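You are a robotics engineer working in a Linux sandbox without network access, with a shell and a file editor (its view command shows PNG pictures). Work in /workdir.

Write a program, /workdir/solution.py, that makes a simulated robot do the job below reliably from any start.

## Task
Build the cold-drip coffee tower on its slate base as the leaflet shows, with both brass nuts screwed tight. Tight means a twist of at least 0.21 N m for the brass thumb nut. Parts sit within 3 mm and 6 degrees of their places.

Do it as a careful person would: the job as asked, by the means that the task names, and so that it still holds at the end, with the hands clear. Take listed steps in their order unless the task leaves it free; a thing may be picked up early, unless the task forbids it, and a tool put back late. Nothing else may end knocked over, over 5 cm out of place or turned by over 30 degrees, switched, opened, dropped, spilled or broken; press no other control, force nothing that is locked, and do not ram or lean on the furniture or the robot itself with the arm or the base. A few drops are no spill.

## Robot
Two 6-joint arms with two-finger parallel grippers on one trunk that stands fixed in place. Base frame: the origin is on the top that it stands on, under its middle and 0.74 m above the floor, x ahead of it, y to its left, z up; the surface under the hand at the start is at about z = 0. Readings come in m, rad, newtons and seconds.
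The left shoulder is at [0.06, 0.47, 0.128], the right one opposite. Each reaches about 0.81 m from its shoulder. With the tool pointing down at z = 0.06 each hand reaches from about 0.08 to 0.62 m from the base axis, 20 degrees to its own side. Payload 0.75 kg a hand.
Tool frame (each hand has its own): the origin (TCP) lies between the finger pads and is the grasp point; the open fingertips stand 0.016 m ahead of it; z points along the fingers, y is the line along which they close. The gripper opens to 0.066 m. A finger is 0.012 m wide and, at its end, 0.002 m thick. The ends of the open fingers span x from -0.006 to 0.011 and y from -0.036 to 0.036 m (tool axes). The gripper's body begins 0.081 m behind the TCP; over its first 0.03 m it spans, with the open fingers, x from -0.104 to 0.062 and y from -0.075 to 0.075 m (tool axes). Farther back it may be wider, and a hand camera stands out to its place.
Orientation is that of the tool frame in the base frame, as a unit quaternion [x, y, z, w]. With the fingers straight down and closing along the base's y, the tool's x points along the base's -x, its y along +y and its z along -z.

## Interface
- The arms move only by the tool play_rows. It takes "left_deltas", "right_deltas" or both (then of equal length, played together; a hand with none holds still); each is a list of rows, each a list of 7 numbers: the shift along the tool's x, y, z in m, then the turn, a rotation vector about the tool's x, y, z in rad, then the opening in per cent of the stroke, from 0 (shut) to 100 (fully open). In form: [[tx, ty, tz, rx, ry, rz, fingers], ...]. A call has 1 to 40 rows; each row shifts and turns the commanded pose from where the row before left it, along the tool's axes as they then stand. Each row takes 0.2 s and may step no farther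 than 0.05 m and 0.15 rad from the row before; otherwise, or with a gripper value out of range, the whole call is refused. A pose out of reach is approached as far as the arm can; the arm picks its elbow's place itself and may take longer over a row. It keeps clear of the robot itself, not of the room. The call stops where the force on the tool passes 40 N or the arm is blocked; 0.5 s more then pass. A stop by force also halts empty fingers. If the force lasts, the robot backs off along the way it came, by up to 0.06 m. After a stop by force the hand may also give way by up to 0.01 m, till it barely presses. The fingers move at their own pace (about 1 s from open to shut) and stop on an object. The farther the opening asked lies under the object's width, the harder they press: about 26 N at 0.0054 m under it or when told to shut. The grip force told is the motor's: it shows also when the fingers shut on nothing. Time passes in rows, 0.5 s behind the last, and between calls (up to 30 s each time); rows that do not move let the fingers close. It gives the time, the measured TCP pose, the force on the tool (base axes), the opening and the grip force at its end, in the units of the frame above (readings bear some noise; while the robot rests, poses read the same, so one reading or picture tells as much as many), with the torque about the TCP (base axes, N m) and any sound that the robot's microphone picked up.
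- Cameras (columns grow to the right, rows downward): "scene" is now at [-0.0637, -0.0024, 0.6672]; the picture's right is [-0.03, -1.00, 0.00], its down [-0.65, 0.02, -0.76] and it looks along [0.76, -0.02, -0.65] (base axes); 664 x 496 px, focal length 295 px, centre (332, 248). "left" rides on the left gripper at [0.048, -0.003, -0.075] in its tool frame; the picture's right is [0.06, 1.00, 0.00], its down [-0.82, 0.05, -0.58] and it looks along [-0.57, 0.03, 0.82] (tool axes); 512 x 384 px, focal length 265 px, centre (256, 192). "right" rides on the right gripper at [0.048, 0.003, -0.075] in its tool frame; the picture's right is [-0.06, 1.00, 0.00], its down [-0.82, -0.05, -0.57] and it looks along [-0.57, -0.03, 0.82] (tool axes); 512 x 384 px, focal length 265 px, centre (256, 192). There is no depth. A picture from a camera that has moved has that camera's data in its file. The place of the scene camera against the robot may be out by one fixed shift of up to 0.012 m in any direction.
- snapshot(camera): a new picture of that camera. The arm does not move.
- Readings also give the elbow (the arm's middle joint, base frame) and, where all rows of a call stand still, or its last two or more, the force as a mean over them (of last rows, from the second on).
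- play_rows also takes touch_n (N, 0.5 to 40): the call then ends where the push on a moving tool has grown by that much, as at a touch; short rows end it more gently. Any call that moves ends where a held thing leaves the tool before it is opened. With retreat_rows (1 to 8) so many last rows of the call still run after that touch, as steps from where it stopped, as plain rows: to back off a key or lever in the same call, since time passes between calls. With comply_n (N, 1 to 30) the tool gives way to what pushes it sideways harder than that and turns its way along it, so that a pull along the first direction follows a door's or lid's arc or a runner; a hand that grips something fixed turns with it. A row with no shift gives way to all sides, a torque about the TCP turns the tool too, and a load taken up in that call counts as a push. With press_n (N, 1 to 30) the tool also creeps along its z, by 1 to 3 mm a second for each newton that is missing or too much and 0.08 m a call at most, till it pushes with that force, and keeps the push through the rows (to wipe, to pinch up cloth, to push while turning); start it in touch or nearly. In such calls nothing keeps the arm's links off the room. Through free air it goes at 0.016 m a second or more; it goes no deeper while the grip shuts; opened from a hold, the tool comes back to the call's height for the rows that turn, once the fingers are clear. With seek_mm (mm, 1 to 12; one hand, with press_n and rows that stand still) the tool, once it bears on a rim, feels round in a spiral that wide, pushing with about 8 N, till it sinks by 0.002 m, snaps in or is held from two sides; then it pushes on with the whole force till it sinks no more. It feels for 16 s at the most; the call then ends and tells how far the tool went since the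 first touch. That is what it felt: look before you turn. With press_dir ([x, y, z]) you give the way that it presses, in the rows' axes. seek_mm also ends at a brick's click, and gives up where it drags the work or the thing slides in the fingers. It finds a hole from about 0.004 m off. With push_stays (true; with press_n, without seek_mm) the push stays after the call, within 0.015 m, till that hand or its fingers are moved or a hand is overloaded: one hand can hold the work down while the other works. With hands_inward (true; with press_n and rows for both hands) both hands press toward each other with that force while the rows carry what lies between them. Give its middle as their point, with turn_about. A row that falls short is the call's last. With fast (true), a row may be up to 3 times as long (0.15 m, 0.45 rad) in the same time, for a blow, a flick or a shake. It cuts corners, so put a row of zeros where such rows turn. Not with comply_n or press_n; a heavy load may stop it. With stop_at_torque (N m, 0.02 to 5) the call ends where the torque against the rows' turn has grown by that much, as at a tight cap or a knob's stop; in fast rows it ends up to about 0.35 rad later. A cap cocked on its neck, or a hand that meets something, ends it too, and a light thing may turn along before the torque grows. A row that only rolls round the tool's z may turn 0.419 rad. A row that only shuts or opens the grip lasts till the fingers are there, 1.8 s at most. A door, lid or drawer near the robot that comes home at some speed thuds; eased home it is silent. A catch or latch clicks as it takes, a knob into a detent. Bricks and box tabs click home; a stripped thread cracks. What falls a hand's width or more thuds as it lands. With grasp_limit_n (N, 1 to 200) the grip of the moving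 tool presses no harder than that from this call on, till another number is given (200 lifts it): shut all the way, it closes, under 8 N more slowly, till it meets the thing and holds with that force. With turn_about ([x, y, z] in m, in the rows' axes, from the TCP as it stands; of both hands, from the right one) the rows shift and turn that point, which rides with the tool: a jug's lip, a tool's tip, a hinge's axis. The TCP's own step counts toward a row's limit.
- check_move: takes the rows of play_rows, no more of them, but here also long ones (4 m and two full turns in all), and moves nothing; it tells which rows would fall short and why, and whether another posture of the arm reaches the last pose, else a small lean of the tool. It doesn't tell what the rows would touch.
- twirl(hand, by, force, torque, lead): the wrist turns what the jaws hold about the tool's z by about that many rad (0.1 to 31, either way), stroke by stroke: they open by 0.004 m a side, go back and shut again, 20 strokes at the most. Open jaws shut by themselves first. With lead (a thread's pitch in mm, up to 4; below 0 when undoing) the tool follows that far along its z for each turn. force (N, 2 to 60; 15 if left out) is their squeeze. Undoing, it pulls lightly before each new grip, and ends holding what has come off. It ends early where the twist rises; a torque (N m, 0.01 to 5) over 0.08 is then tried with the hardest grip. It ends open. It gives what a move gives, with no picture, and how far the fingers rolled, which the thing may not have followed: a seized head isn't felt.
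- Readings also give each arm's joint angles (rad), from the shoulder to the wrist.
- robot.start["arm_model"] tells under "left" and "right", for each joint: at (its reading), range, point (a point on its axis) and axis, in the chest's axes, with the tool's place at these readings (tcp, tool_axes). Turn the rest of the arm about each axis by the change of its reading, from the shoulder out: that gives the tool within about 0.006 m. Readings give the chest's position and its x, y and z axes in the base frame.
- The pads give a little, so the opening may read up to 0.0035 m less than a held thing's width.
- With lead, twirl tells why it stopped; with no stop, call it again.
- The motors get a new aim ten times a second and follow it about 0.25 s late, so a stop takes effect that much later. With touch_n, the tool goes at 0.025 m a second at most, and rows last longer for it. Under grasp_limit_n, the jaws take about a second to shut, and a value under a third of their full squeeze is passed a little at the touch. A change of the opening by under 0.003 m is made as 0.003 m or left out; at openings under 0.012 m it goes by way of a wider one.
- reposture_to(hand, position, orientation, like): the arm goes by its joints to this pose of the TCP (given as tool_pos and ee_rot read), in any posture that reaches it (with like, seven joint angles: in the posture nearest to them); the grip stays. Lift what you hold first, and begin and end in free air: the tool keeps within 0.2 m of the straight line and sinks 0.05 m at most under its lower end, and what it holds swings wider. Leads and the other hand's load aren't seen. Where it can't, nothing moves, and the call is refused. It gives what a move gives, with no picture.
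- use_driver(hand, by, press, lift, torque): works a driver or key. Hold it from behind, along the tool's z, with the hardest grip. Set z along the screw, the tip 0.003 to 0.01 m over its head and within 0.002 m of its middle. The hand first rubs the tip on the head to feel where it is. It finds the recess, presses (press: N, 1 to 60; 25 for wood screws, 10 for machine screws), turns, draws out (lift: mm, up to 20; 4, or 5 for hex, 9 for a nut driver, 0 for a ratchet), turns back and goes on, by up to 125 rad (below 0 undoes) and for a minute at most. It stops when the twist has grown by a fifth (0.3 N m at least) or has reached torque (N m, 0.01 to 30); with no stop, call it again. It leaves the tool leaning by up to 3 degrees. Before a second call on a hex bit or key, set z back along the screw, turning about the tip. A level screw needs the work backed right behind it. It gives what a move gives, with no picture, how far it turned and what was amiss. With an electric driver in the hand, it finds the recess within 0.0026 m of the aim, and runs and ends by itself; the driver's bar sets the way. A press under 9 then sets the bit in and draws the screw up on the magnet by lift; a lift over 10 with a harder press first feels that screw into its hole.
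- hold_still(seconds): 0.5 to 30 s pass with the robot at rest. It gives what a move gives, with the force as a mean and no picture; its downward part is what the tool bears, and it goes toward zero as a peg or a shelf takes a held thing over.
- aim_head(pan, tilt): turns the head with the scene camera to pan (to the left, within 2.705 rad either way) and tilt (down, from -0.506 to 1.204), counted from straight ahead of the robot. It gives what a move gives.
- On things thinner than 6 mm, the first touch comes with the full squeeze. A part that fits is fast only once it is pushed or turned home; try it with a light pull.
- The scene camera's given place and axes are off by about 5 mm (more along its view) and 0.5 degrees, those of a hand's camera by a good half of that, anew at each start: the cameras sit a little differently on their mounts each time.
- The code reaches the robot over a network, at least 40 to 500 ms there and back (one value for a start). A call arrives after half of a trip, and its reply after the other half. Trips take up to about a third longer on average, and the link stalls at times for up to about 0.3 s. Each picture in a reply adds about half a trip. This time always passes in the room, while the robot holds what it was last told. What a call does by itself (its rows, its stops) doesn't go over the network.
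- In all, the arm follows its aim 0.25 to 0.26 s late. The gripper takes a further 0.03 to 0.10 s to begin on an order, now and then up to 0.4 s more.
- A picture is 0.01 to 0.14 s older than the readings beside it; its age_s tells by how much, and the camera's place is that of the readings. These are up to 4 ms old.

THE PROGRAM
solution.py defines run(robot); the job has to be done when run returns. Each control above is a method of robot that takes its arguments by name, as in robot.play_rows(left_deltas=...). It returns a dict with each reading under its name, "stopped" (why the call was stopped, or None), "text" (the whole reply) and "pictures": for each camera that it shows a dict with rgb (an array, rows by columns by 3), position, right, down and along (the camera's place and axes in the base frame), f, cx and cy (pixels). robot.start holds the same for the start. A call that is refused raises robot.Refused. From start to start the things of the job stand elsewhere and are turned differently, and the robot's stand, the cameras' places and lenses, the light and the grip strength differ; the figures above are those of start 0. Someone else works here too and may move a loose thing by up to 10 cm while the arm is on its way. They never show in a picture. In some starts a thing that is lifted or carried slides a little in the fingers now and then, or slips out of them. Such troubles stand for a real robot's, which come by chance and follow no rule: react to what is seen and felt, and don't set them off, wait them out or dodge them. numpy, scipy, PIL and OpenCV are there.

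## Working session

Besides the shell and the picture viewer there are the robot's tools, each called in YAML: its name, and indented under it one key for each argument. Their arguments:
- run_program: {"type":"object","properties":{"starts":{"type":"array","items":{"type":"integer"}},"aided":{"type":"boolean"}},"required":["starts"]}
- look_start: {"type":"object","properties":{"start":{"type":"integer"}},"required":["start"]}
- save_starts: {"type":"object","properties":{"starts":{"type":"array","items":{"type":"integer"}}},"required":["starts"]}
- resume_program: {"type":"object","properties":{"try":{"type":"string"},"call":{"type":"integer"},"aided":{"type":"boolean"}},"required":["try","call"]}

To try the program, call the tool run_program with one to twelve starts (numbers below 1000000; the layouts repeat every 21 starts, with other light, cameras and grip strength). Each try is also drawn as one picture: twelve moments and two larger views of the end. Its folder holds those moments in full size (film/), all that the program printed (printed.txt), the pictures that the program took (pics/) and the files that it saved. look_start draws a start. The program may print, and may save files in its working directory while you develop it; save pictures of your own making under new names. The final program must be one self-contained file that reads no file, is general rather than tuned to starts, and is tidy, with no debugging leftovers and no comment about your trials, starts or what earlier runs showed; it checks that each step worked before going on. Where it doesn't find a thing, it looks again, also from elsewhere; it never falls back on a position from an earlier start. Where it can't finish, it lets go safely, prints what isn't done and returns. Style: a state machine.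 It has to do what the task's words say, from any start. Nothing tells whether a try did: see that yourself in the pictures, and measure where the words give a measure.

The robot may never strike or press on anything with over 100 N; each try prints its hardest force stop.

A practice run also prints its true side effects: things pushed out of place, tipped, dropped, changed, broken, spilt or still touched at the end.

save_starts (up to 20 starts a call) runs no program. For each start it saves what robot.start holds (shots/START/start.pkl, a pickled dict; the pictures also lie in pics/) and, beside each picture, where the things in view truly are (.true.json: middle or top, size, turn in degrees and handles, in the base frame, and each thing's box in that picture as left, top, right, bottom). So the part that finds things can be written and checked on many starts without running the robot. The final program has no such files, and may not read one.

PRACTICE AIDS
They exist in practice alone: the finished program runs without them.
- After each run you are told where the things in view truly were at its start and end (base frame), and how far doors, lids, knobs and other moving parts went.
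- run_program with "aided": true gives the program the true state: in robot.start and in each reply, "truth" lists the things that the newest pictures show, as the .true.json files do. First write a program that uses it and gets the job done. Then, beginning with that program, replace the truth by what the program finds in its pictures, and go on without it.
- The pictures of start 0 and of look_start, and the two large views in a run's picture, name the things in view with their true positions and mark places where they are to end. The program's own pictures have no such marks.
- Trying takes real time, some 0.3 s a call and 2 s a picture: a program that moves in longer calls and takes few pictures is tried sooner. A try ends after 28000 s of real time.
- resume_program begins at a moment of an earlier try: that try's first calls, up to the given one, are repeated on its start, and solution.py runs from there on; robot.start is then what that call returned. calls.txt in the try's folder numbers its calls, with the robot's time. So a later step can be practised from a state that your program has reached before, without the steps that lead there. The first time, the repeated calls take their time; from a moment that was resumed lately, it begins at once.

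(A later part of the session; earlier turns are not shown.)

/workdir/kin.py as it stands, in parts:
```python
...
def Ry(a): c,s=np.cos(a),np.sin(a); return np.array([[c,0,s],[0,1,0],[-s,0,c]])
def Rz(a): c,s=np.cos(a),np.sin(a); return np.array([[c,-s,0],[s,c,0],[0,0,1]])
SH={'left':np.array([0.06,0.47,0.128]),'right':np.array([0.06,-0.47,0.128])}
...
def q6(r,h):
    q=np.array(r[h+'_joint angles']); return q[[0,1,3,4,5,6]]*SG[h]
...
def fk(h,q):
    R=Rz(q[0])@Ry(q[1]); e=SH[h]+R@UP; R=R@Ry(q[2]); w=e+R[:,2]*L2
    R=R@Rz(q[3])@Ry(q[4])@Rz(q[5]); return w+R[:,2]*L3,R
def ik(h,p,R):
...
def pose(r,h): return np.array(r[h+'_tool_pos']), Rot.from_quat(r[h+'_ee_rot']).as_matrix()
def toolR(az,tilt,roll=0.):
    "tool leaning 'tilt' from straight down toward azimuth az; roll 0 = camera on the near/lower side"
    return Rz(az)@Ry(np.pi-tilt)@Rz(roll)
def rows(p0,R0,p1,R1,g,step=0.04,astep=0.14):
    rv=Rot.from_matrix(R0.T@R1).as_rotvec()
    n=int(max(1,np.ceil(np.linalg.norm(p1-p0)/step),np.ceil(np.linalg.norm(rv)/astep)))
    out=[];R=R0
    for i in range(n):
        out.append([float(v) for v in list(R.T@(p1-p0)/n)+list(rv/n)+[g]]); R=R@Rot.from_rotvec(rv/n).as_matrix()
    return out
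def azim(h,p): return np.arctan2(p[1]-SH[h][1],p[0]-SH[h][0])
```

View /workdir/v/a.png

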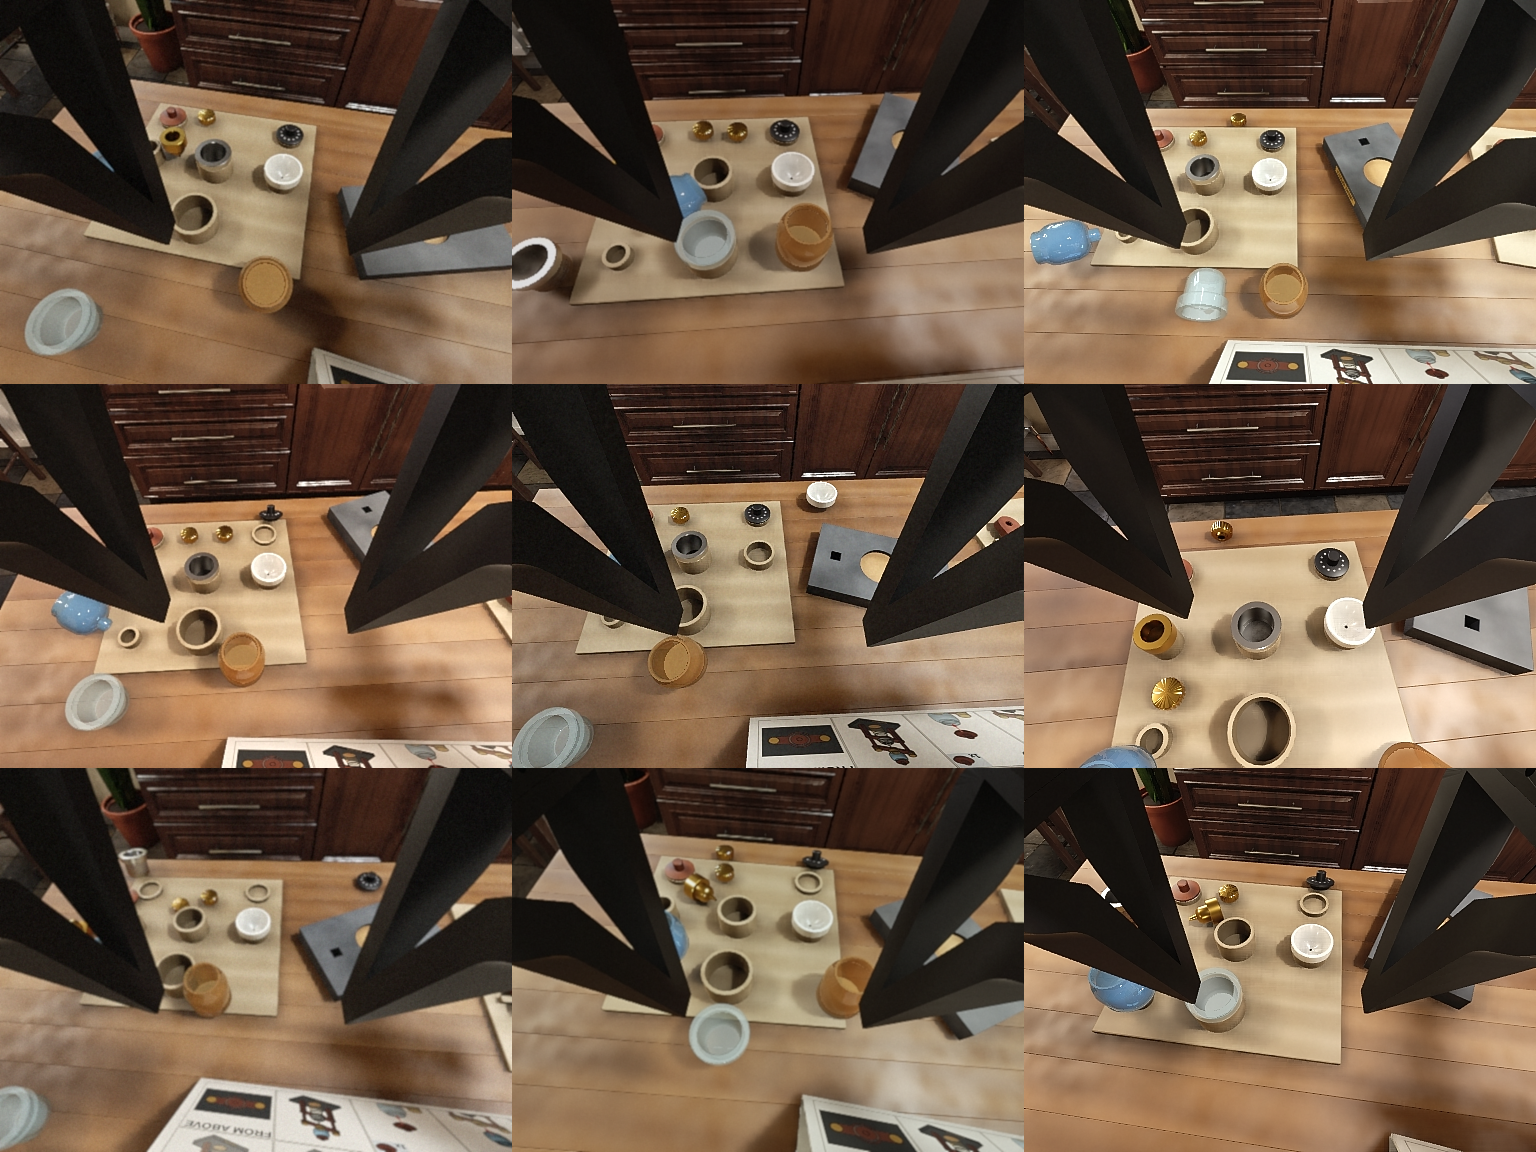

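View /workdir/v/b.png

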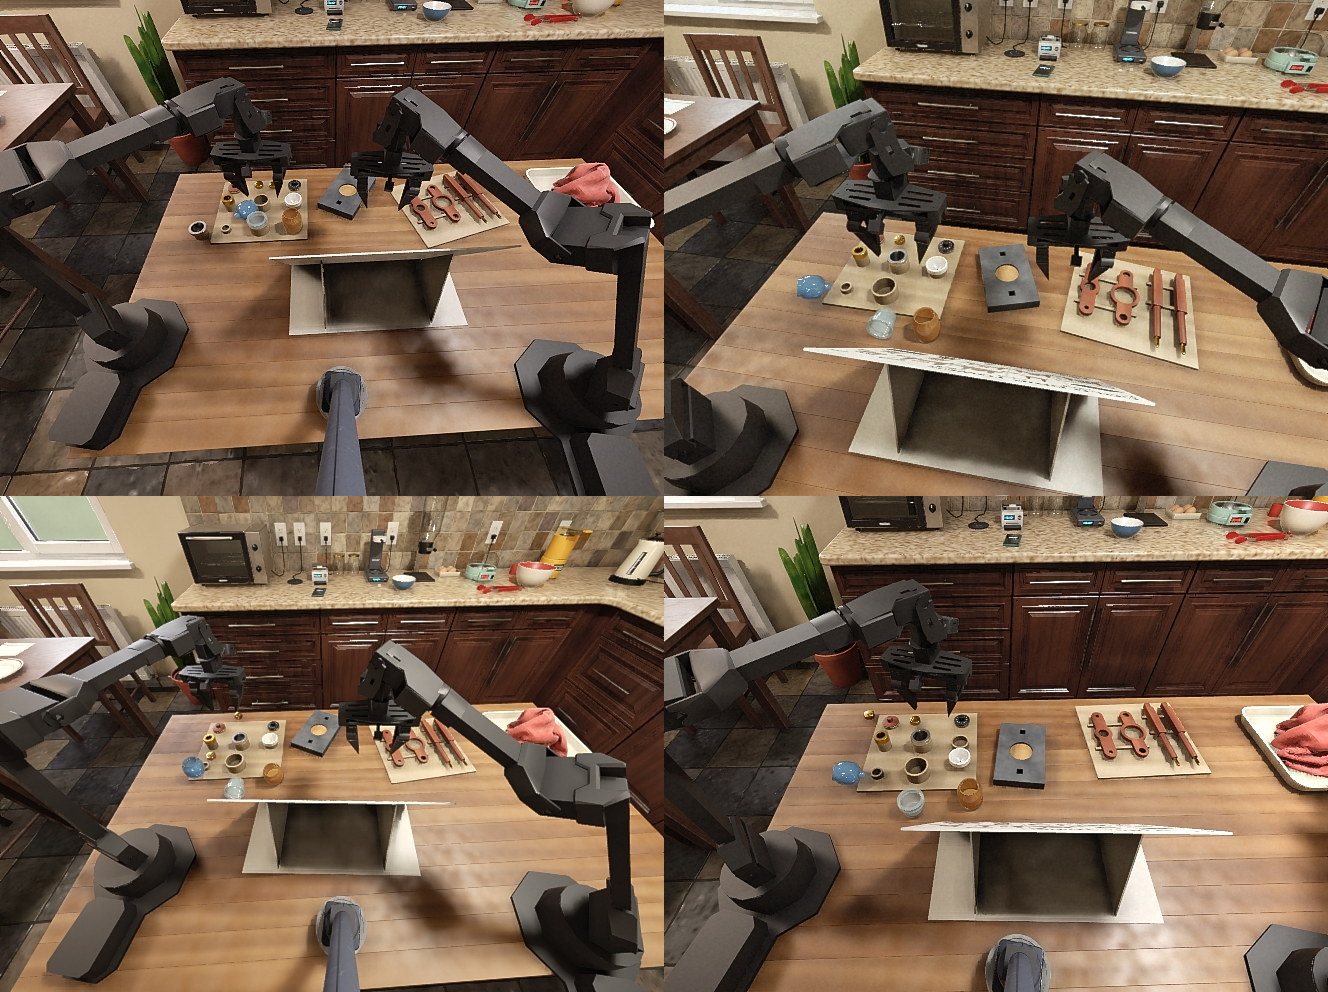

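```bash
cd /workdir && cat > dev.py <<'E'
from kin import *
import pickle,time,json
np.set_printoptions(precision=4,suppress=True,linewidth=200)
rad=np.radians
CAM={'left':(np.array([0.048,-0.003,-0.075]),np.array([[0.06,1,0],[-0.82,0.05,-0.58],[-0.57,0.03,0.82]]).T),
     'right':(np.array([0.048,0.003,-0.075]),np.array([[-0.06,1,0],[-0.82,-0.05,-0.57],[-0.57,-0.03,0.82]]).T)}
class Dev:
    def __init__(s,robot):
        s.rb=robot; s.r=robot.start; s.cmd={h:pose(s.r,h) for h in SH}; s.g={h:100 for h in SH}; s.log=[]; s.n=0
        s.truth={}; s.note(s.r)
    def note(s,r):
        s.r=r
        if 'truth' in r and r['truth']:
            s.things=r['truth']
    def T(s,name,k=0):
        t=s.things
        if isinstance(t,dict): t=t['things']
        return [x for x in t if name in x['name']][k]
    def play(s,h,rr,**k):
        for i in range(0,len(rr),40):
            r=s.rb.play_rows(**{h+'_deltas':rr[i:i+40]},**k); s.note(r)
            ex=[l for l in r['text'].split('\n') if not l.startswith(('left_','right_','time','chest','head','left joints','right joints','truth'))]
            if ex: print('  !',ex)
        return r
    def line(s,h,p,R=None,pad=0,step=0.04,**k):
        p0,R0=s.cmd[h]; R=R0 if R is None else R; p=np.array(p,float)
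        r=s.play(h,rows(p0,R0,p,R,s.g[h],step=step)+[[0]*6+[s.g[h]]]*pad,**k); s.cmd[h]=(p,R); return r
    def joint(s,h,p,R,pad=1):
        p0,R0=s.cmd[h]; qn=q6(s.r,h)
        near=lambda L:min(L,key=lambda q:abs(q-qn).sum())
        a=ik(h,p0,R0); a=near(a) if a else qn; b=near(ik(h,np.array(p),R))
        n=int(np.ceil(max(abs(b-a).max()/0.1,1))); rr=[]
        for i in range(1,n+1):
            p1,R1=fk(h,a+(b-a)*i/n); rr+=rows(p0,R0,p1,R1,s.g[h]); p0,R0=p1,R1
        r=s.play(h,rr+[[0]*6+[s.g[h]]]*pad); s.cmd[h]=(p0,R0); return r
    def grip(s,h,g,**k):
        s.g[h]=g; return s.play(h,[[0]*6+[g]]*2,**k)
    def snap(s,c,tag=''):
        r=s.rb.snapshot(camera=c); 
        if 'truth' in r: s.note({**s.r,'truth':r['truth']})
        s.log.append(dict(cam=c,tag=tag,pic=r['pictures'][c],r={k:v for k,v in s.r.items() if k not in('pictures','text','arm_model')},keys=list(r.keys())))
        print('snap',len(s.log)-1,c,tag); return r['pictures'][c]
    def view(s,h,T,dist,R,uv=(256,150)):
        c,Rc=CAM[h]; d=Rc@np.array([(uv[0]-256)/264.7,(uv[1]-192)/264.7,1]); d/=np.linalg.norm(d)
        return np.array(T)-R@(c+d*dist),R
    def save(s): pickle.dump(s.log,open('log.pkl','wb'))
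E
cat > solution.py <<'E'
import sys; sys.path.insert(0,'/workdir')
from dev import *
def run(robot):
    d=Dev(robot)
    print(str(robot.start['truth'])[:300])
    def shot(h,T,dist,tilt,daz=0,roll=0,uv=(256,150),tag=''):
        R=toolR(azim(h,T)+rad(daz),rad(tilt),rad(roll)); p,R=d.view(h,T,dist,R,uv)
        if not ik(h,p,R): print('no ik',tag); return
        d.joint(h,p,R); d.snap(h,tag)
    try:
        C=lambda n,k=0:np.array(d.T(n,k)['centre'])
        P={n:C(n) for n in ['base','carafe','funnel','beaker','sieve','spreader','dripper','water globe','stopper','nut','wide','narrow','post']}
        for n in ['post','wide','narrow']:
            shot('right',P[n],0.2,-15,uv=(256,90),tag=n)
            shot('right',P[n],0.17,25,uv=(256,130),tag=n)
        for dx in (-0.08,0.08):
            shot('right',P['post']+[dx,0.025,0],0.13,-10,uv=(256,110),tag='postend')
        shot('right',P['post'],0.18,35,daz=60,uv=(256,90),tag='side')
        shot('right',P['wide'],0.18,35,daz=60,uv=(256,90),tag='side')
        shot('right',P['base'],0.2,10,uv=(256,110),tag='base')
        shot('right',P['base'],0.16,30,uv=(256,110),tag='base')
        # leaflet
        for y,z in [(-0.14,0.17),(-0.03,0.17),(-0.14,0.09),(-0.03,0.09)]:
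            R=Rz(rad(165))@Ry(np.pi-rad(12)); p,R=d.view('right',[0.2+(0.13-z)*0.5,y,z],0.17,R,(256,130))
            if ik('right',p,R): d.joint('right',p,R); d.snap('right','leaflet')
            else: print('no ik leaflet',p)
        d.joint('right',[0.35,-0.3,0.25],toolR(0.5,0))
        for n in ['carafe','funnel','spreader','nut','sieve','beaker','water globe','dripper','stopper']:
            shot('left',P[n]+[0,0,0.02],0.135,15,uv=(256,130),tag=n)
        d.joint('left',[0.4,0.2,0.22],toolR(-0.6,0))
        for y,z in [(0.1,0.17),(0.0,0.17),(0.11,0.07),(0.02,0.07)]:
            R=Rz(rad(-165))@Ry(np.pi-rad(12)); p,R=d.view('left',[0.21+(0.13-z)*0.5,y,z],0.16,R,(256,130))
            if ik('left',p,R): d.joint('left',p,R); d.snap('left','leaflet')
            else: print('no ik leaflet',p)
    finally: d.save()
E
cat > sheet.py <<'E'
import sys,pickle,glob,numpy as np,cv2
def load(run):
    return pickle.load(open(glob.glob(f'/workdir/runs/{int(run):03d}_*/log.pkl')[0],'rb'))
def sheet(ims,out='v/a.png',cols=3,scale=1,tags=None):
    H=max(i.shape[0] for i in ims);W=max(i.shape[1] for i in ims);H=int(H*scale);W=int(W*scale)
    o=np.zeros((H*((len(ims)+cols-1)//cols),W*min(cols,len(ims)),3),np.uint8)
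    for k,m in enumerate(ims):
        m=cv2.resize(m,(int(m.shape[1]*scale),int(m.shape[0]*scale)),interpolation=cv2.INTER_CUBIC if scale>=1 else cv2.INTER_AREA)
        if tags: cv2.putText(m,str(tags[k]),(3,14),0,0.5,(255,255,0),1)
        o[k//cols*H:k//cols*H+m.shape[0],k%cols*W:k%cols*W+m.shape[1]]=m
    cv2.imwrite('/workdir/'+out,o[...,::-1])
if __name__=='__main__':
    L=load(sys.argv[1]); idx=eval(sys.argv[2]); cols=int(sys.argv[3]) if len(sys.argv)>3 else 3; sc=float(sys.argv[4]) if len(sys.argv)>4 else 1
    idx=[i for i in idx if i<len(L)]
    up=lambda e:np.ascontiguousarray(e['pic']['rgb'][::-1,::-1] if e['pic']['down'][2]>0 else e['pic']['rgb'])
    sheet([up(L[i]) for i in idx],sys.argv[5] if len(sys.argv)>5 else 'v/a.png',cols,sc,[f"{i} {L[i]['tag']}" for i in idx])
E
```

```text
(no output)
```

run_program:
  starts: [0]
  aided: true

```text
start 0: the program ran to its end; ended at 81 s after 56 calls; force stops 0; side effects: none; picture: runs/005_start0/film.png
truly, at the start (base frame, m): slate tower base middle [0.469, -0.029, 0.013], turned 146.0 degrees; cherry post middle [0.479, -0.411, 0.026], turned 93.0 degrees; cherry post middle [0.477, -0.361, 0.026], turned 93.0 degrees; wide tower shelf middle [0.48, -0.291, 0.021], turned -177.0 degrees; narrow tower shelf middle [0.475, -0.211, 0.021], turned -177.0 degrees; amber glass carafe middle [0.41, 0.149, 0.04], turned 92.0 degrees; china funnel middle [0.5, 0.151, 0.024], turned 92.0 degrees; glass brewing beaker middle [0.407, 0.247, 0.032], turned 92.0 degrees; steel coffee sieve middle [0.497, 0.249, 0.029], turned 92.0 degrees; drip spreader middle [0.624, 0.136, 0.021], turned 25.0 degrees; brass dripper middle [0.494, 0.347, 0.031], turned 92.0 degrees; blue water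 globe middle [0.384, 0.379, 0.042], turned -147.0 degrees; cherry globe stopper middle [0.579, 0.35, 0.022], turned 92.0 degrees; brass thumb nut middle [0.583, 0.222, 0.017], turned 92.0 degrees; brass thumb nut middle [0.581, 0.282, 0.017], turned 92.0 degrees; coffee tower leaflet middle [0.197, -0.036, 0.133], turned 86.0 degrees
truly, at the end (base frame, m): slate tower base middle [0.469, -0.029, 0.013], turned 146.0 degrees; cherry post middle [0.479, -0.411, 0.026], turned 93.0 degrees; cherry post middle [0.477, -0.361, 0.026], turned 93.0 degrees; wide tower shelf middle [0.48, -0.291, 0.021], turned -177.0 degrees; narrow tower shelf middle [0.475, -0.211, 0.021], turned -177.0 degrees; amber glass carafe middle [0.41, 0.149, 0.04], turned 92.0 degrees; china funnel middle [0.5, 0.151, 0.024], turned 92.0 degrees; glass brewing beaker middle [0.407, 0.247, 0.032], turned 92.0 degrees; steel coffee sieve middle [0.497, 0.249, 0.029], turned 92.0 degrees; drip spreader middle [0.624, 0.136, 0.021], turned 25.0 degrees; blue water globe middle [0.384, 0.379, 0.042], turned -147.0 degrees; coffee tower leaflet middle [0.197, -0.036, 0.133], turned 86.0 degrees; tower frame board middle [0.481, -0.306, 0.008], turned 93.0 degrees; tower glassware board middle [0.492, 0.249, 0.021], turned 92.0 degrees
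[{'name': 'slate tower base', 'centre': [0.469, -0.029, 0.013], 'size': [0.19, 0.12, 0.027], 'yaw': 146.0, 'tilt': 0, 'foot_top_z': [0.0, 0.027]}, {'name': 'cherry post', 'centre': [0.479, -0.411, 0.026], 'size': [0.02, 0.02, 0.222], 'yaw': 93.0, 'tilt': 90, 'foot_top_z': [0.016, 0.036]}, {'name': '
snap 0 right post
snap 1 right post
snap 2 right wide
snap 3 right wide
no ik narrow
snap 4 right narrow
snap 5 right postend
snap 6 right postend
snap 7 right side
snap 8 right side
snap 9 right base
snap 10 right base
snap 11 right leaflet
snap 12 right leaflet
snap 13 right leaflet
snap 14 right leaflet
snap 15 left carafe
snap 16 left funnel
no ik spreader
snap 17 left nut
snap 18 left sieve
snap 19 left beaker
snap 20 left water globe
snap 21 left dripper
snap 22 left stopper
snap 23 left leaflet
snap 24 left leaflet
snap 25 left leaflet
snap 26 left leaflet
```

```bash
cd /workdir && python3 sheet.py 5 "[0,2,3,4,5,6,7,8,10]" 3 1 v/a.png && python3 sheet.py 5 "[15,16,17,18,19,20,21,22,9]" 3 1 v/b.png && python3 sheet.py 5 "[11,12,13,14,23,24,25,26]" 3 1 v/c.png
```

```text
(no output)
```

View /workdir/v/a.png

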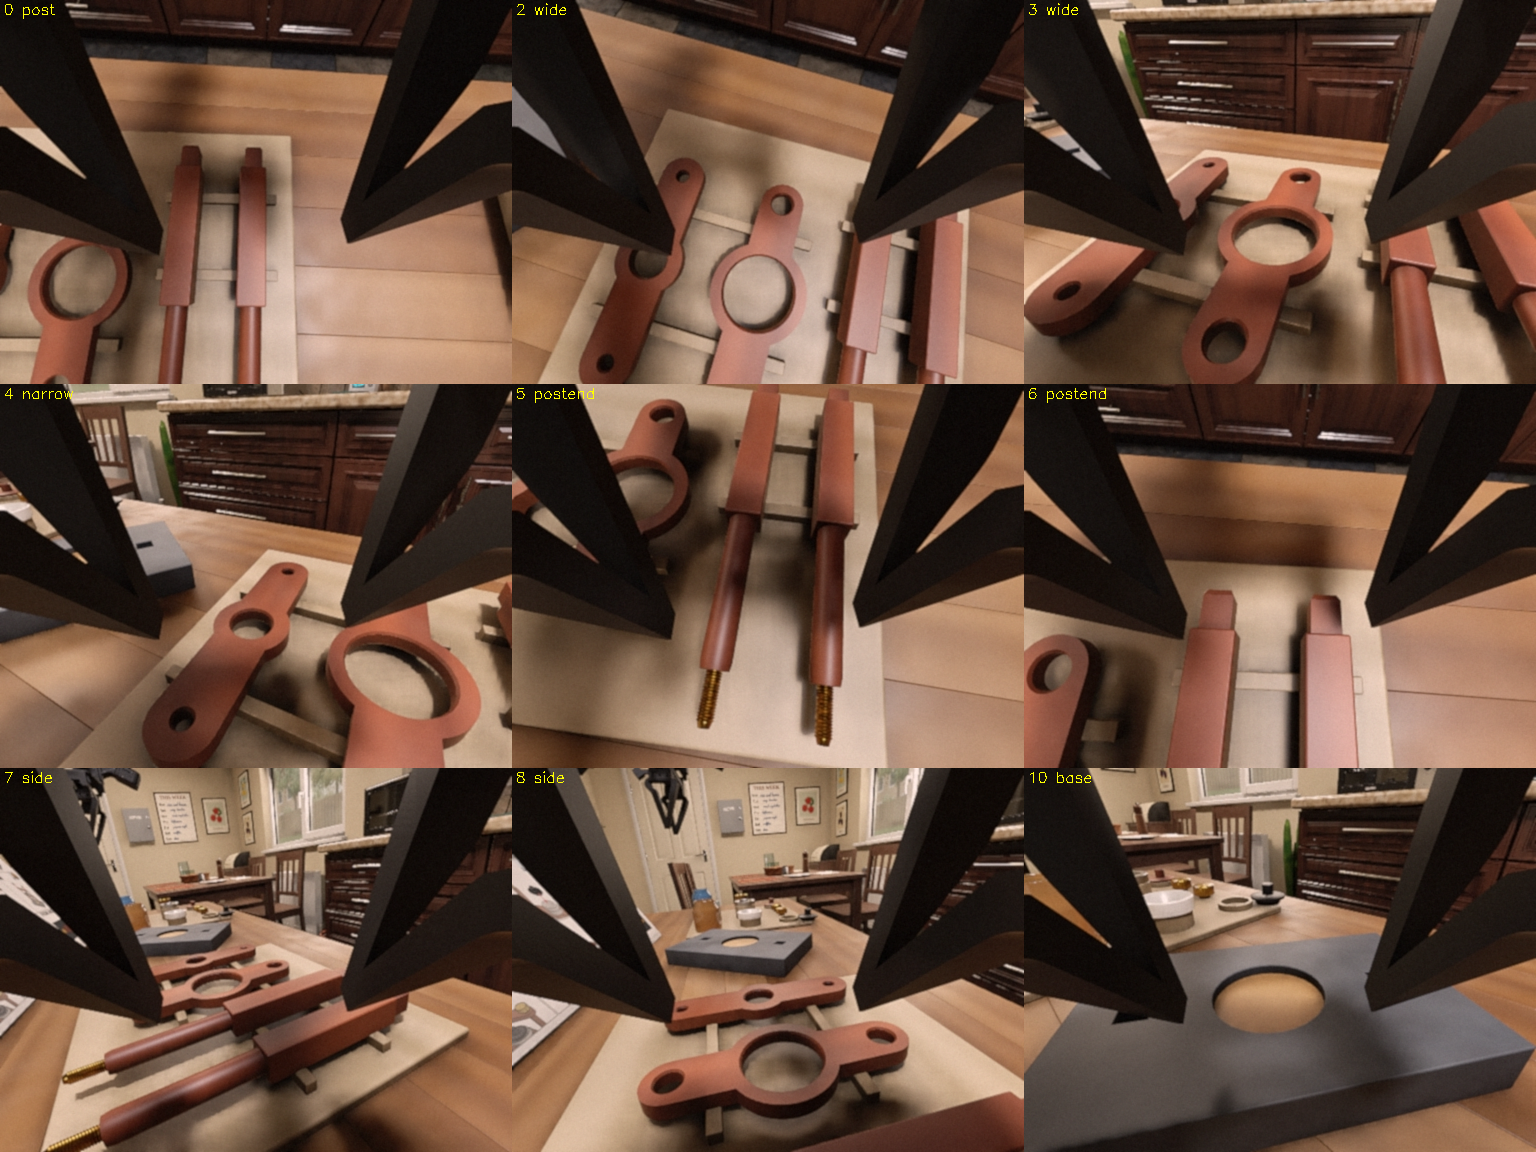

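View /workdir/v/b.png

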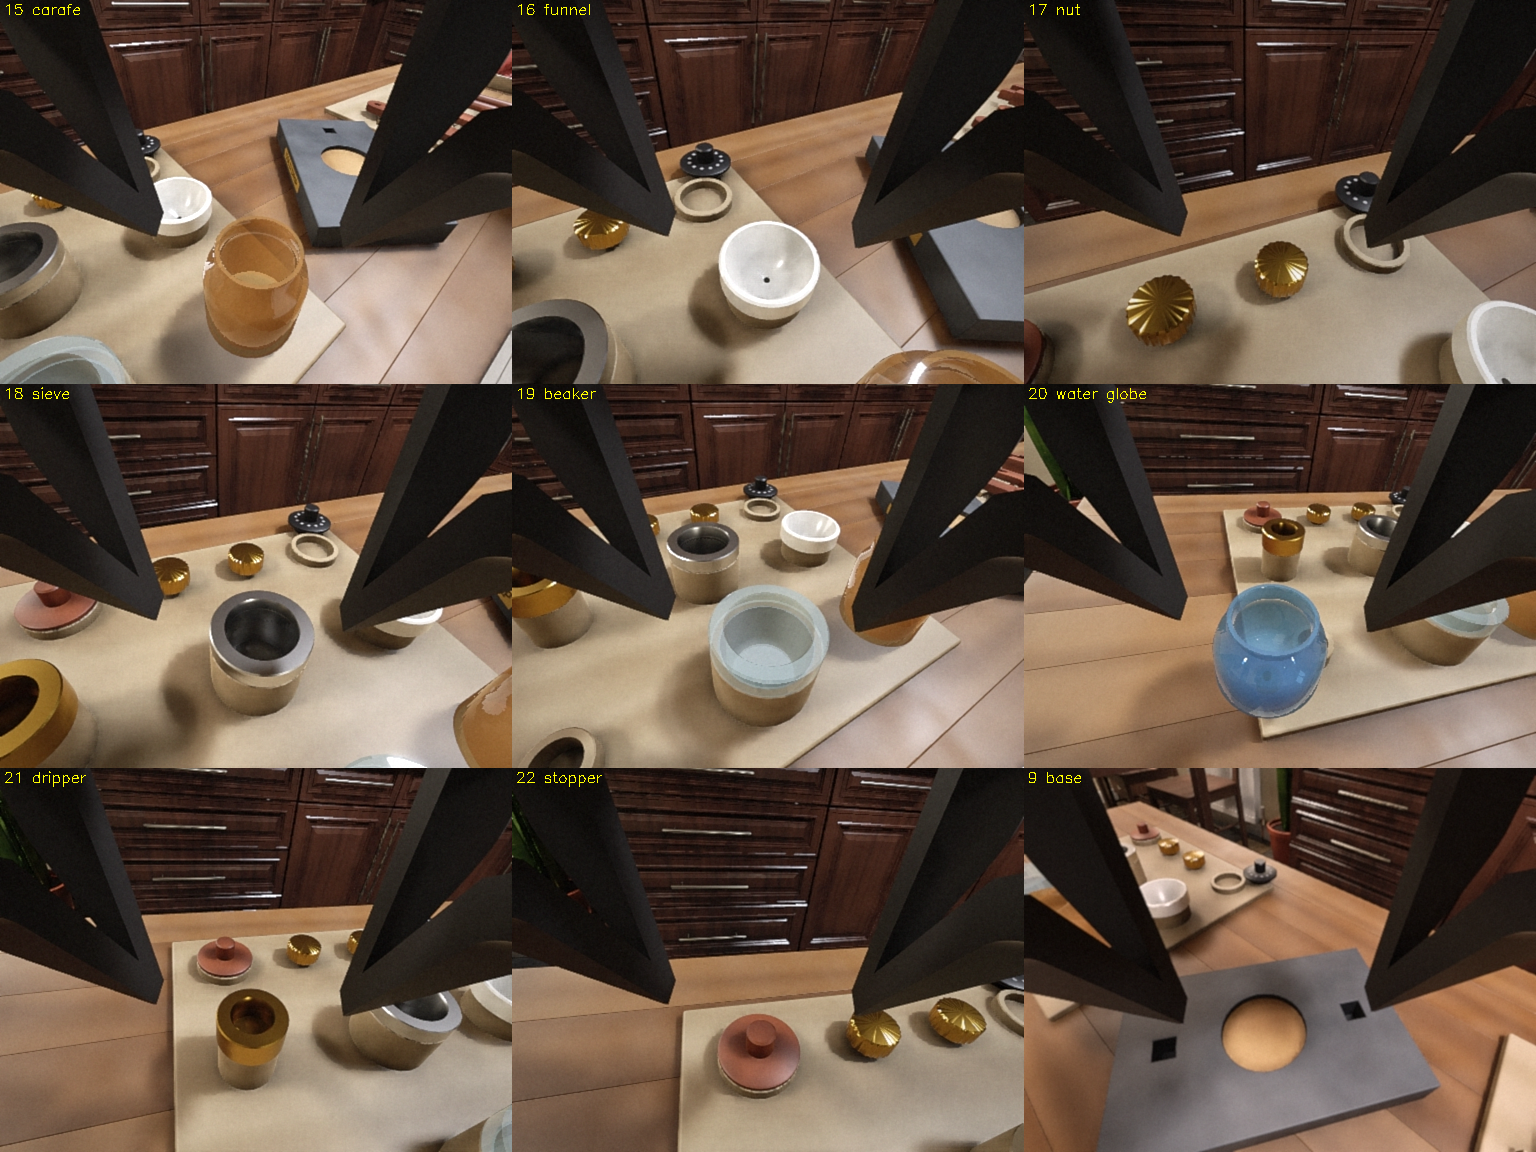

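View /workdir/v/c.png

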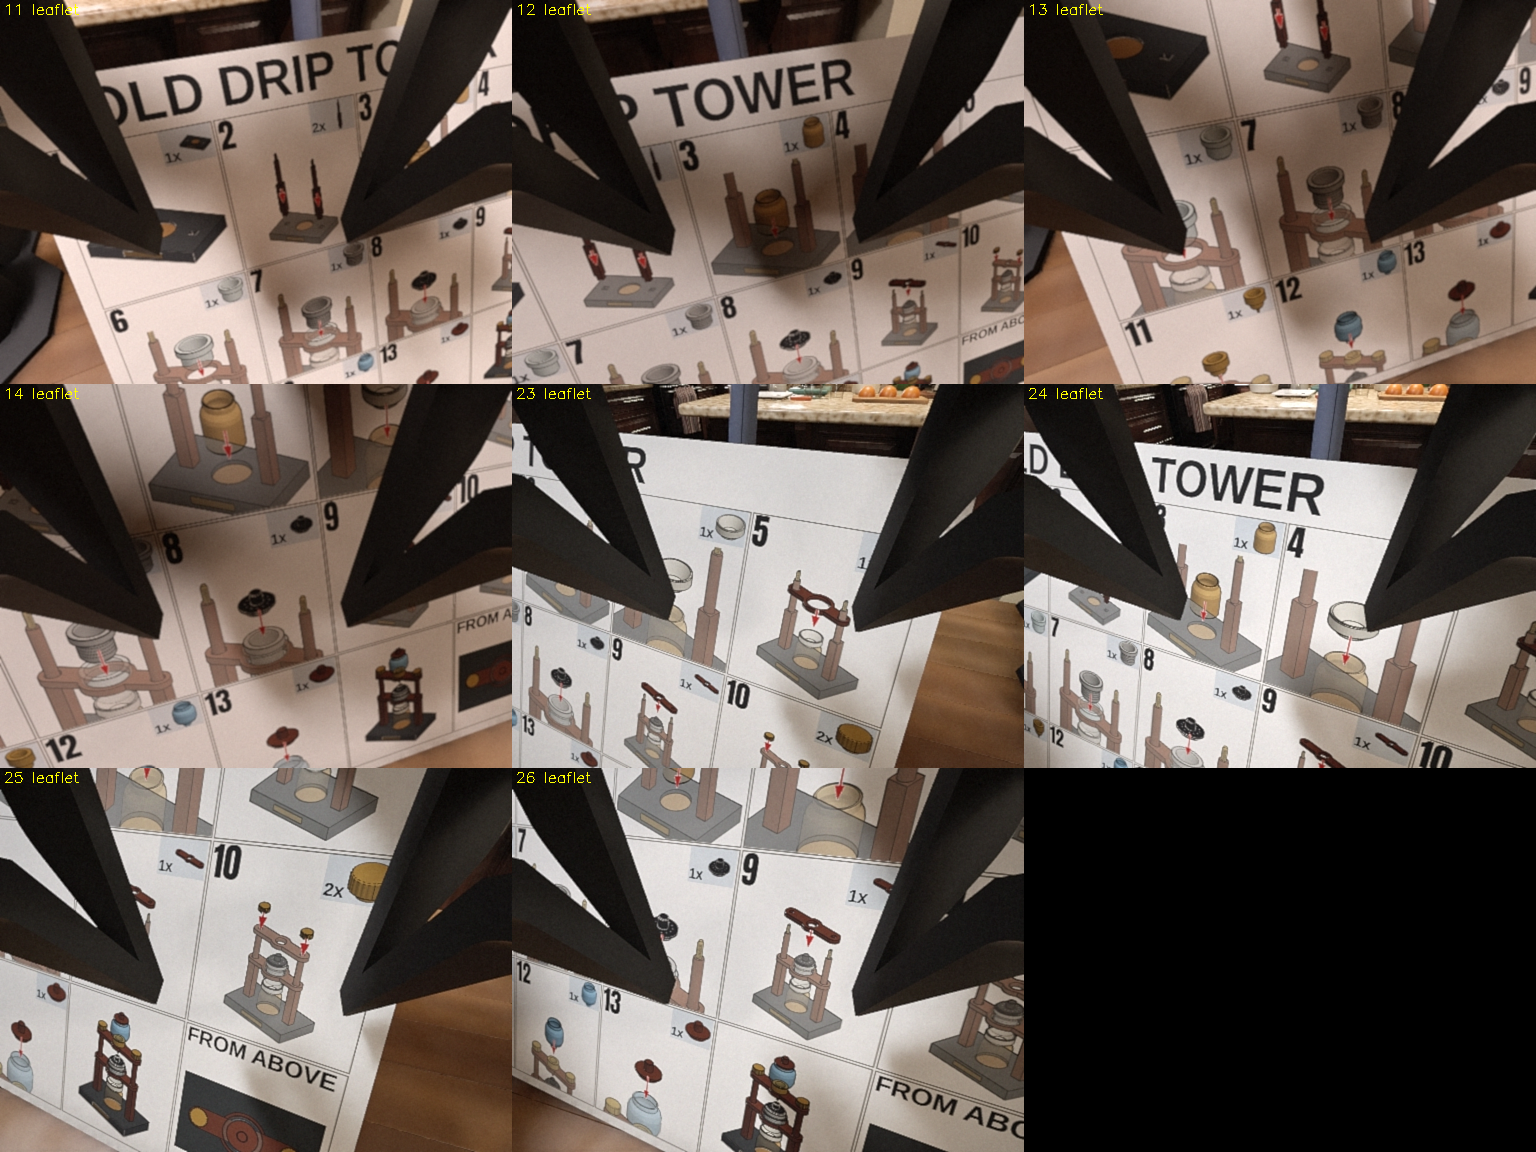

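```bash
cd /workdir
cat > solution.py <<'E'
import sys; sys.path.insert(0,'/workdir')
from dev import *
def run(robot):
    d=Dev(robot)
    try:
        B=d.T('base'); c=np.array(B['centre'])
        # gripper portraits
        G=np.array([0.42,-0.05,0.13])
        d.joint('right',G,toolR(azim('right',G),0))
        T=G+[0,0,0.08]
        p,R=d.view('left',T,0.3,toolR(azim('left',T),rad(55)),(256,150)); d.joint('left',p,R)
        for roll in [0,45,90,135,-90]:
            d.joint('right',G,toolR(azim('right',G),0,rad(roll))); d.snap('left','roll%d'%roll)
        d.grip('right',0); d.snap('left','closed'); d.snap('right','closed')
        d.joint('right',G,toolR(azim('right',G),0,0)); d.snap('left','closed')
        for g in [25,50,75,100]:
            d.grip('right',g); d.snap('right','g%d'%g); print(d.r['right_gripper_width'])
        d.joint('right',[0.35,-0.25,0.2],toolR(0.6,0))
        d.grip('right',0)
        # drag by the recess
        R=toolR(azim('right',c),rad(15))
        tip=lambda q:np.array(q)-R[:,2]*0.016
        d.joint('right',tip([c[0],c[1],0.06]),R); d.snap('right','above')
        r=d.line('right',tip([c[0],c[1],0.0]),touch_n=8,step=0.01); print(r['text'])
        d.cmd['right']=pose(r,'right'); d.snap('right','touch'); d.snap('left','touch')
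        p=d.cmd['right'][0]
        for k in range(5):
            r=d.line('right',p+np.array([-0.017,0,0])*(k+1),step=0.005); print(r['right_tool_pos'],r['right_force'])
        d.snap('scene'); print(d.T('base'))
        d.line('right',d.cmd['right'][0]+[0,0,0.06])
        B=d.T('base'); c=np.array(B['centre']); a=rad(B['yaw']); u=np.array([np.cos(a),np.sin(a),0]); v=np.array([-u[1],u[0],0])
        s=c-u*0.08+v*0.09*np.sign(-v[1])*1; 
        s=c-u*0.08-v*0.085; s[2]=0.014
        d.line('right',tip(s+[0,0,0.06])); d.line('right',tip(s),step=0.01)
        for k in range(9):
            r=d.line('right',tip(s+(v*0.012+u*0.0015*k/2)*(k+1)),step=0.005); print(r['right_tool_pos'],r['right_force'])
        d.line('right',d.cmd['right'][0]+[0,0,0.1]); d.snap('scene'); print(d.T('base'))
    finally: d.save()
E
```

```text
(no output)
```

run_program:
  starts: [0]
  aided: true

```text
start 0: the program ran to its end; ended at 71 s after 53 calls; force stops 0; side effects: none; picture: runs/006_start0/film.png
truly, at the start (base frame, m): slate tower base middle [0.469, -0.029, 0.013], turned 146.0 degrees; cherry post middle [0.479, -0.411, 0.026], turned 93.0 degrees; cherry post middle [0.477, -0.361, 0.026], turned 93.0 degrees; wide tower shelf middle [0.48, -0.291, 0.021], turned -177.0 degrees; narrow tower shelf middle [0.475, -0.211, 0.021], turned -177.0 degrees; amber glass carafe middle [0.41, 0.149, 0.04], turned 92.0 degrees; china funnel middle [0.5, 0.151, 0.024], turned 92.0 degrees; glass brewing beaker middle [0.407, 0.247, 0.032], turned 92.0 degrees; steel coffee sieve middle [0.497, 0.249, 0.029], turned 92.0 degrees; drip spreader middle [0.624, 0.136, 0.021], turned 25.0 degrees; brass dripper middle [0.494, 0.347, 0.031], turned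 92.0 degrees; blue water globe middle [0.384, 0.379, 0.042], turned -147.0 degrees; cherry globe stopper middle [0.579, 0.35, 0.022], turned 92.0 degrees; brass thumb nut middle [0.583, 0.222, 0.017], turned 92.0 degrees; brass thumb nut middle [0.581, 0.282, 0.017], turned 92.0 degrees; coffee tower leaflet middle [0.197, -0.036, 0.133], turned 86.0 degrees
truly, at the end (base frame, m): slate tower base middle [0.436, -0.042, 0.013], turned 145.0 degrees; cherry post middle [0.479, -0.411, 0.026], turned 93.0 degrees; cherry post middle [0.477, -0.361, 0.026], turned 93.0 degrees; wide tower shelf middle [0.48, -0.291, 0.021], turned -177.0 degrees; narrow tower shelf middle [0.475, -0.211, 0.021], turned -177.0 degrees; amber glass carafe middle [0.41, 0.149, 0.04], turned 92.0 degrees; china funnel middle [0.5, 0.151, 0.024], turned 92.0 degrees; steel coffee sieve middle [0.497, 0.249, 0.029], turned 92.0 degrees; drip spreader middle [0.624, 0.136, 0.021], turned 25.0 degrees; blue water globe middle [0.384, 0.379, 0.042], turned -147.0 degrees; brass thumb nut middle [0.583, 0.222, 0.017], turned 92.0 degrees; brass thumb nut middle [0.581, 0.282, 0.017], turned 92.0 degrees; coffee tower leaflet middle [0.197, -0.036, 0.133], turned 86.0 degrees; tower frame board middle [0.481, -0.306, 0.008], turned 93.0 degrees; tower glassware board middle [0.492, 0.249, 0.021], turned 92.0 degrees
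p 1 left roll45
snap 2 left roll90
snap 3 left roll135
snap 4 left roll-90
snap 5 left closed
snap 6 right closed
snap 7 left closed
snap 8 right g25
0.016
snap 9 right g50
0.033
snap 10 right g75
0.049
snap 11 right g100
0.0659
snap 12 right above
  ! ["stopped in row 6 (right hand): the force on the tool changed by as much as was asked; the commanded pose now lies on the row's line, as far along as the tool got"]
time_s: 46.5
left_tool_pos: [0.301, 0.1183, 0.2514]
left_ee_rot: [0.41, 0.789, -0.21, 0.406]
left_force: [-1.5, 1.1, -1.3]
left_wrist_torque: [0.03, -0.09, 0.0]
left_gripper_width: 0.0659
left_finger_force: 0.1
left_joint angles: [0.979, -0.291, 0.0, 2.079, -0.044, 0.405, 0.051]
left_elbow: [0.0441, 0.494, 0.4331]
right_tool_pos: [0.4692, -0.0299, 0.0421]
right_ee_rot: [-0.395, 0.909, 0.058, 0.123]
right_force: [5.7, 5.4, 1.0]
right_wrist_torque: [0.01, 0.04, 0.01]
right_gripper_width: 0.0
right_finger_force: 20.7
right_joint angles: [0.819, 0.785, 0.0, 0.998, 0.009, 1.087, -0.003]
right_elbow: [0.2341, -0.284, 0.298]
right joints allow a turn about the tool's z of: [2.967, -2.967]
chest position: [0.0001, 0.0, 0.128]
chest axes: [[1.0, 0.0, 0.0], [0.0, 1.0, 0.0], [0.0, 0.0, 1.0]]
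head pan, tilt: [-0.026, 0.709]
stopped in row 6 (right hand): the force on the tool changed by as much as was asked; the commanded pose now lies on the row's line, as far along as the tool got
snap 13 right touch
snap 14 left touch
[0.4579, -0.0354, 0.0421] [10.4, 8.7, 4.1]
[0.4469, -0.0373, 0.0424] [13.9, 12.9, 1.0]
[0.4351, -0.0418, 0.0438] [15.6, 11.1, 1.4]
[0.4244, -0.0451, 0.0454] [16.9, 10.5, 0.8]
[0.4118, -0.048, 0.0464] [16.7, 8.7, 2.2]
snap 15 scene 
{'name': 'slate tower base', 'centre': [0.437, -0.042, 0.013], 'size': [0.19, 0.12, 0.027], 'yaw': 145.0, 'tilt': 0, 'foot_top_z': [0.0, 0.027]}
  ! ['right hand out of reach, approached as far as the arm can: row 5 (row 5: the arm is stretched; short by 0.03 m and 0.0 rad)']
[0.508, -0.0279, 0.0484] [12.2, 11.8, 9.0]
[0.4992, -0.0377, 0.0482] [11.6, 11.6, 9.8]
[0.4913, -0.0463, 0.0481] [10.3, 10.9, 10.0]
[0.4836, -0.0541, 0.0482] [10.0, 10.0, 9.5]
[0.4731, -0.064, 0.0483] [9.5, 9.7, 8.3]
[0.4635, -0.0712, 0.0481] [9.7, 9.0, 8.6]
[0.4524, -0.0779, 0.0482] [10.4, 8.3, 10.3]
[0.4388, -0.0836, 0.0482] [9.4, 7.2, 9.3]
[0.4232, -0.0883, 0.0483] [9.2, 5.7, 9.0]
snap 16 scene 
{'name': 'slate tower base', 'centre': [0.436, -0.042, 0.013], 'size': [0.19, 0.12, 0.027], 'yaw': 145.0, 'tilt': 0, 'foot_top_z': [0.0, 0.027]}
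```

```bash
cd /workdir && python3 sheet.py 6 "[0,1,2,3,4,7,6,9,14]" 3 1 v/a.png
```

```text
(no output)
```

View /workdir/v/a.png

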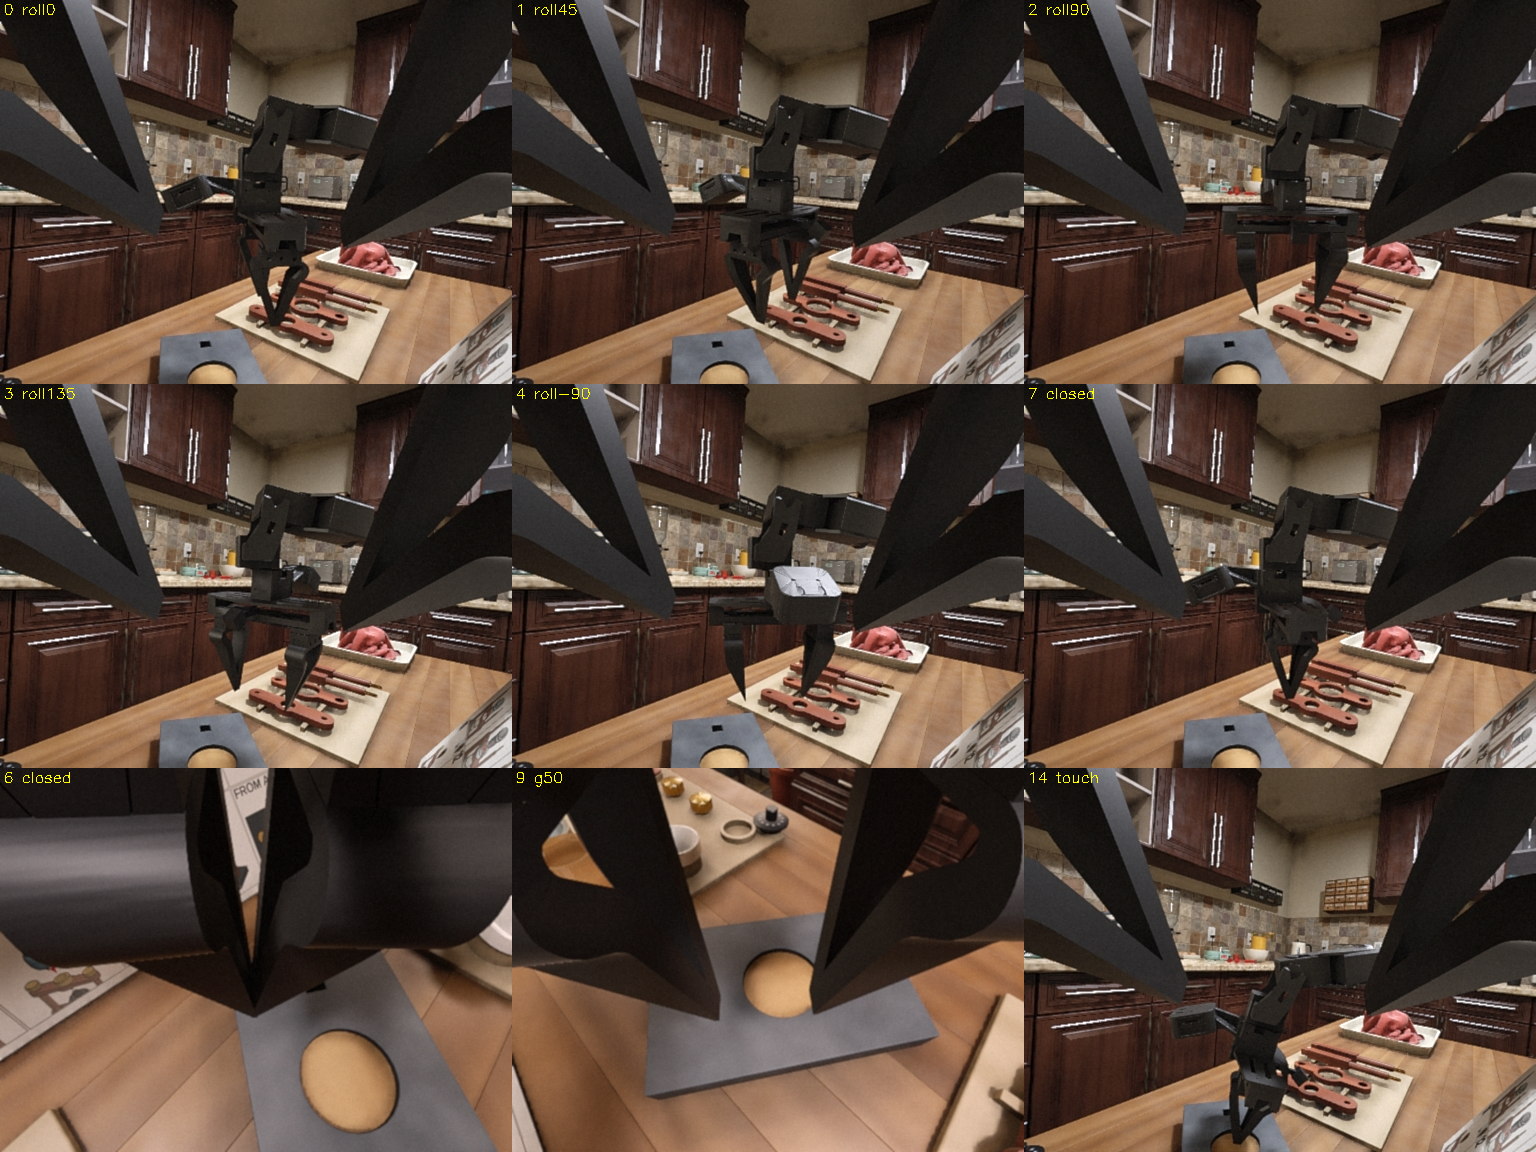

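```bash
cd /workdir && cat > solution.py <<'E'
import sys; sys.path.insert(0,'/workdir')
from dev import *
def run(robot):
    d=Dev(robot)
    try:
        d.grip('right',0)
        for it in range(3):
            B=d.T('base'); c=np.array(B['centre']); a=rad(B['yaw']); u=np.array([np.cos(a),np.sin(a),0]); v=np.array([-u[1],u[0],0])
            R=toolR(azim('right',c),rad(30))
            tip=lambda q:np.array(q)-R[:,2]*0.016
            s=c-u*0.08-v*0.085; s[2]=0.016
            d.joint('right',tip(s+[0,0,0.06]),R); d.line('right',tip(s),step=0.01)
            for k in range(4):
                r=d.line('right',tip(s+(v*0.02)*(k+1)),step=0.005); print(r['right_tool_pos'],r['right_force'])
            d.line('right',d.cmd['right'][0]+[0,0,0.1]); d.snap('scene'); print(d.T('base'))
        d.joint('right',[0.35,-0.25,0.2],toolR(0.6,0))
    finally: d.save()
E
```

```text
(no output)
```

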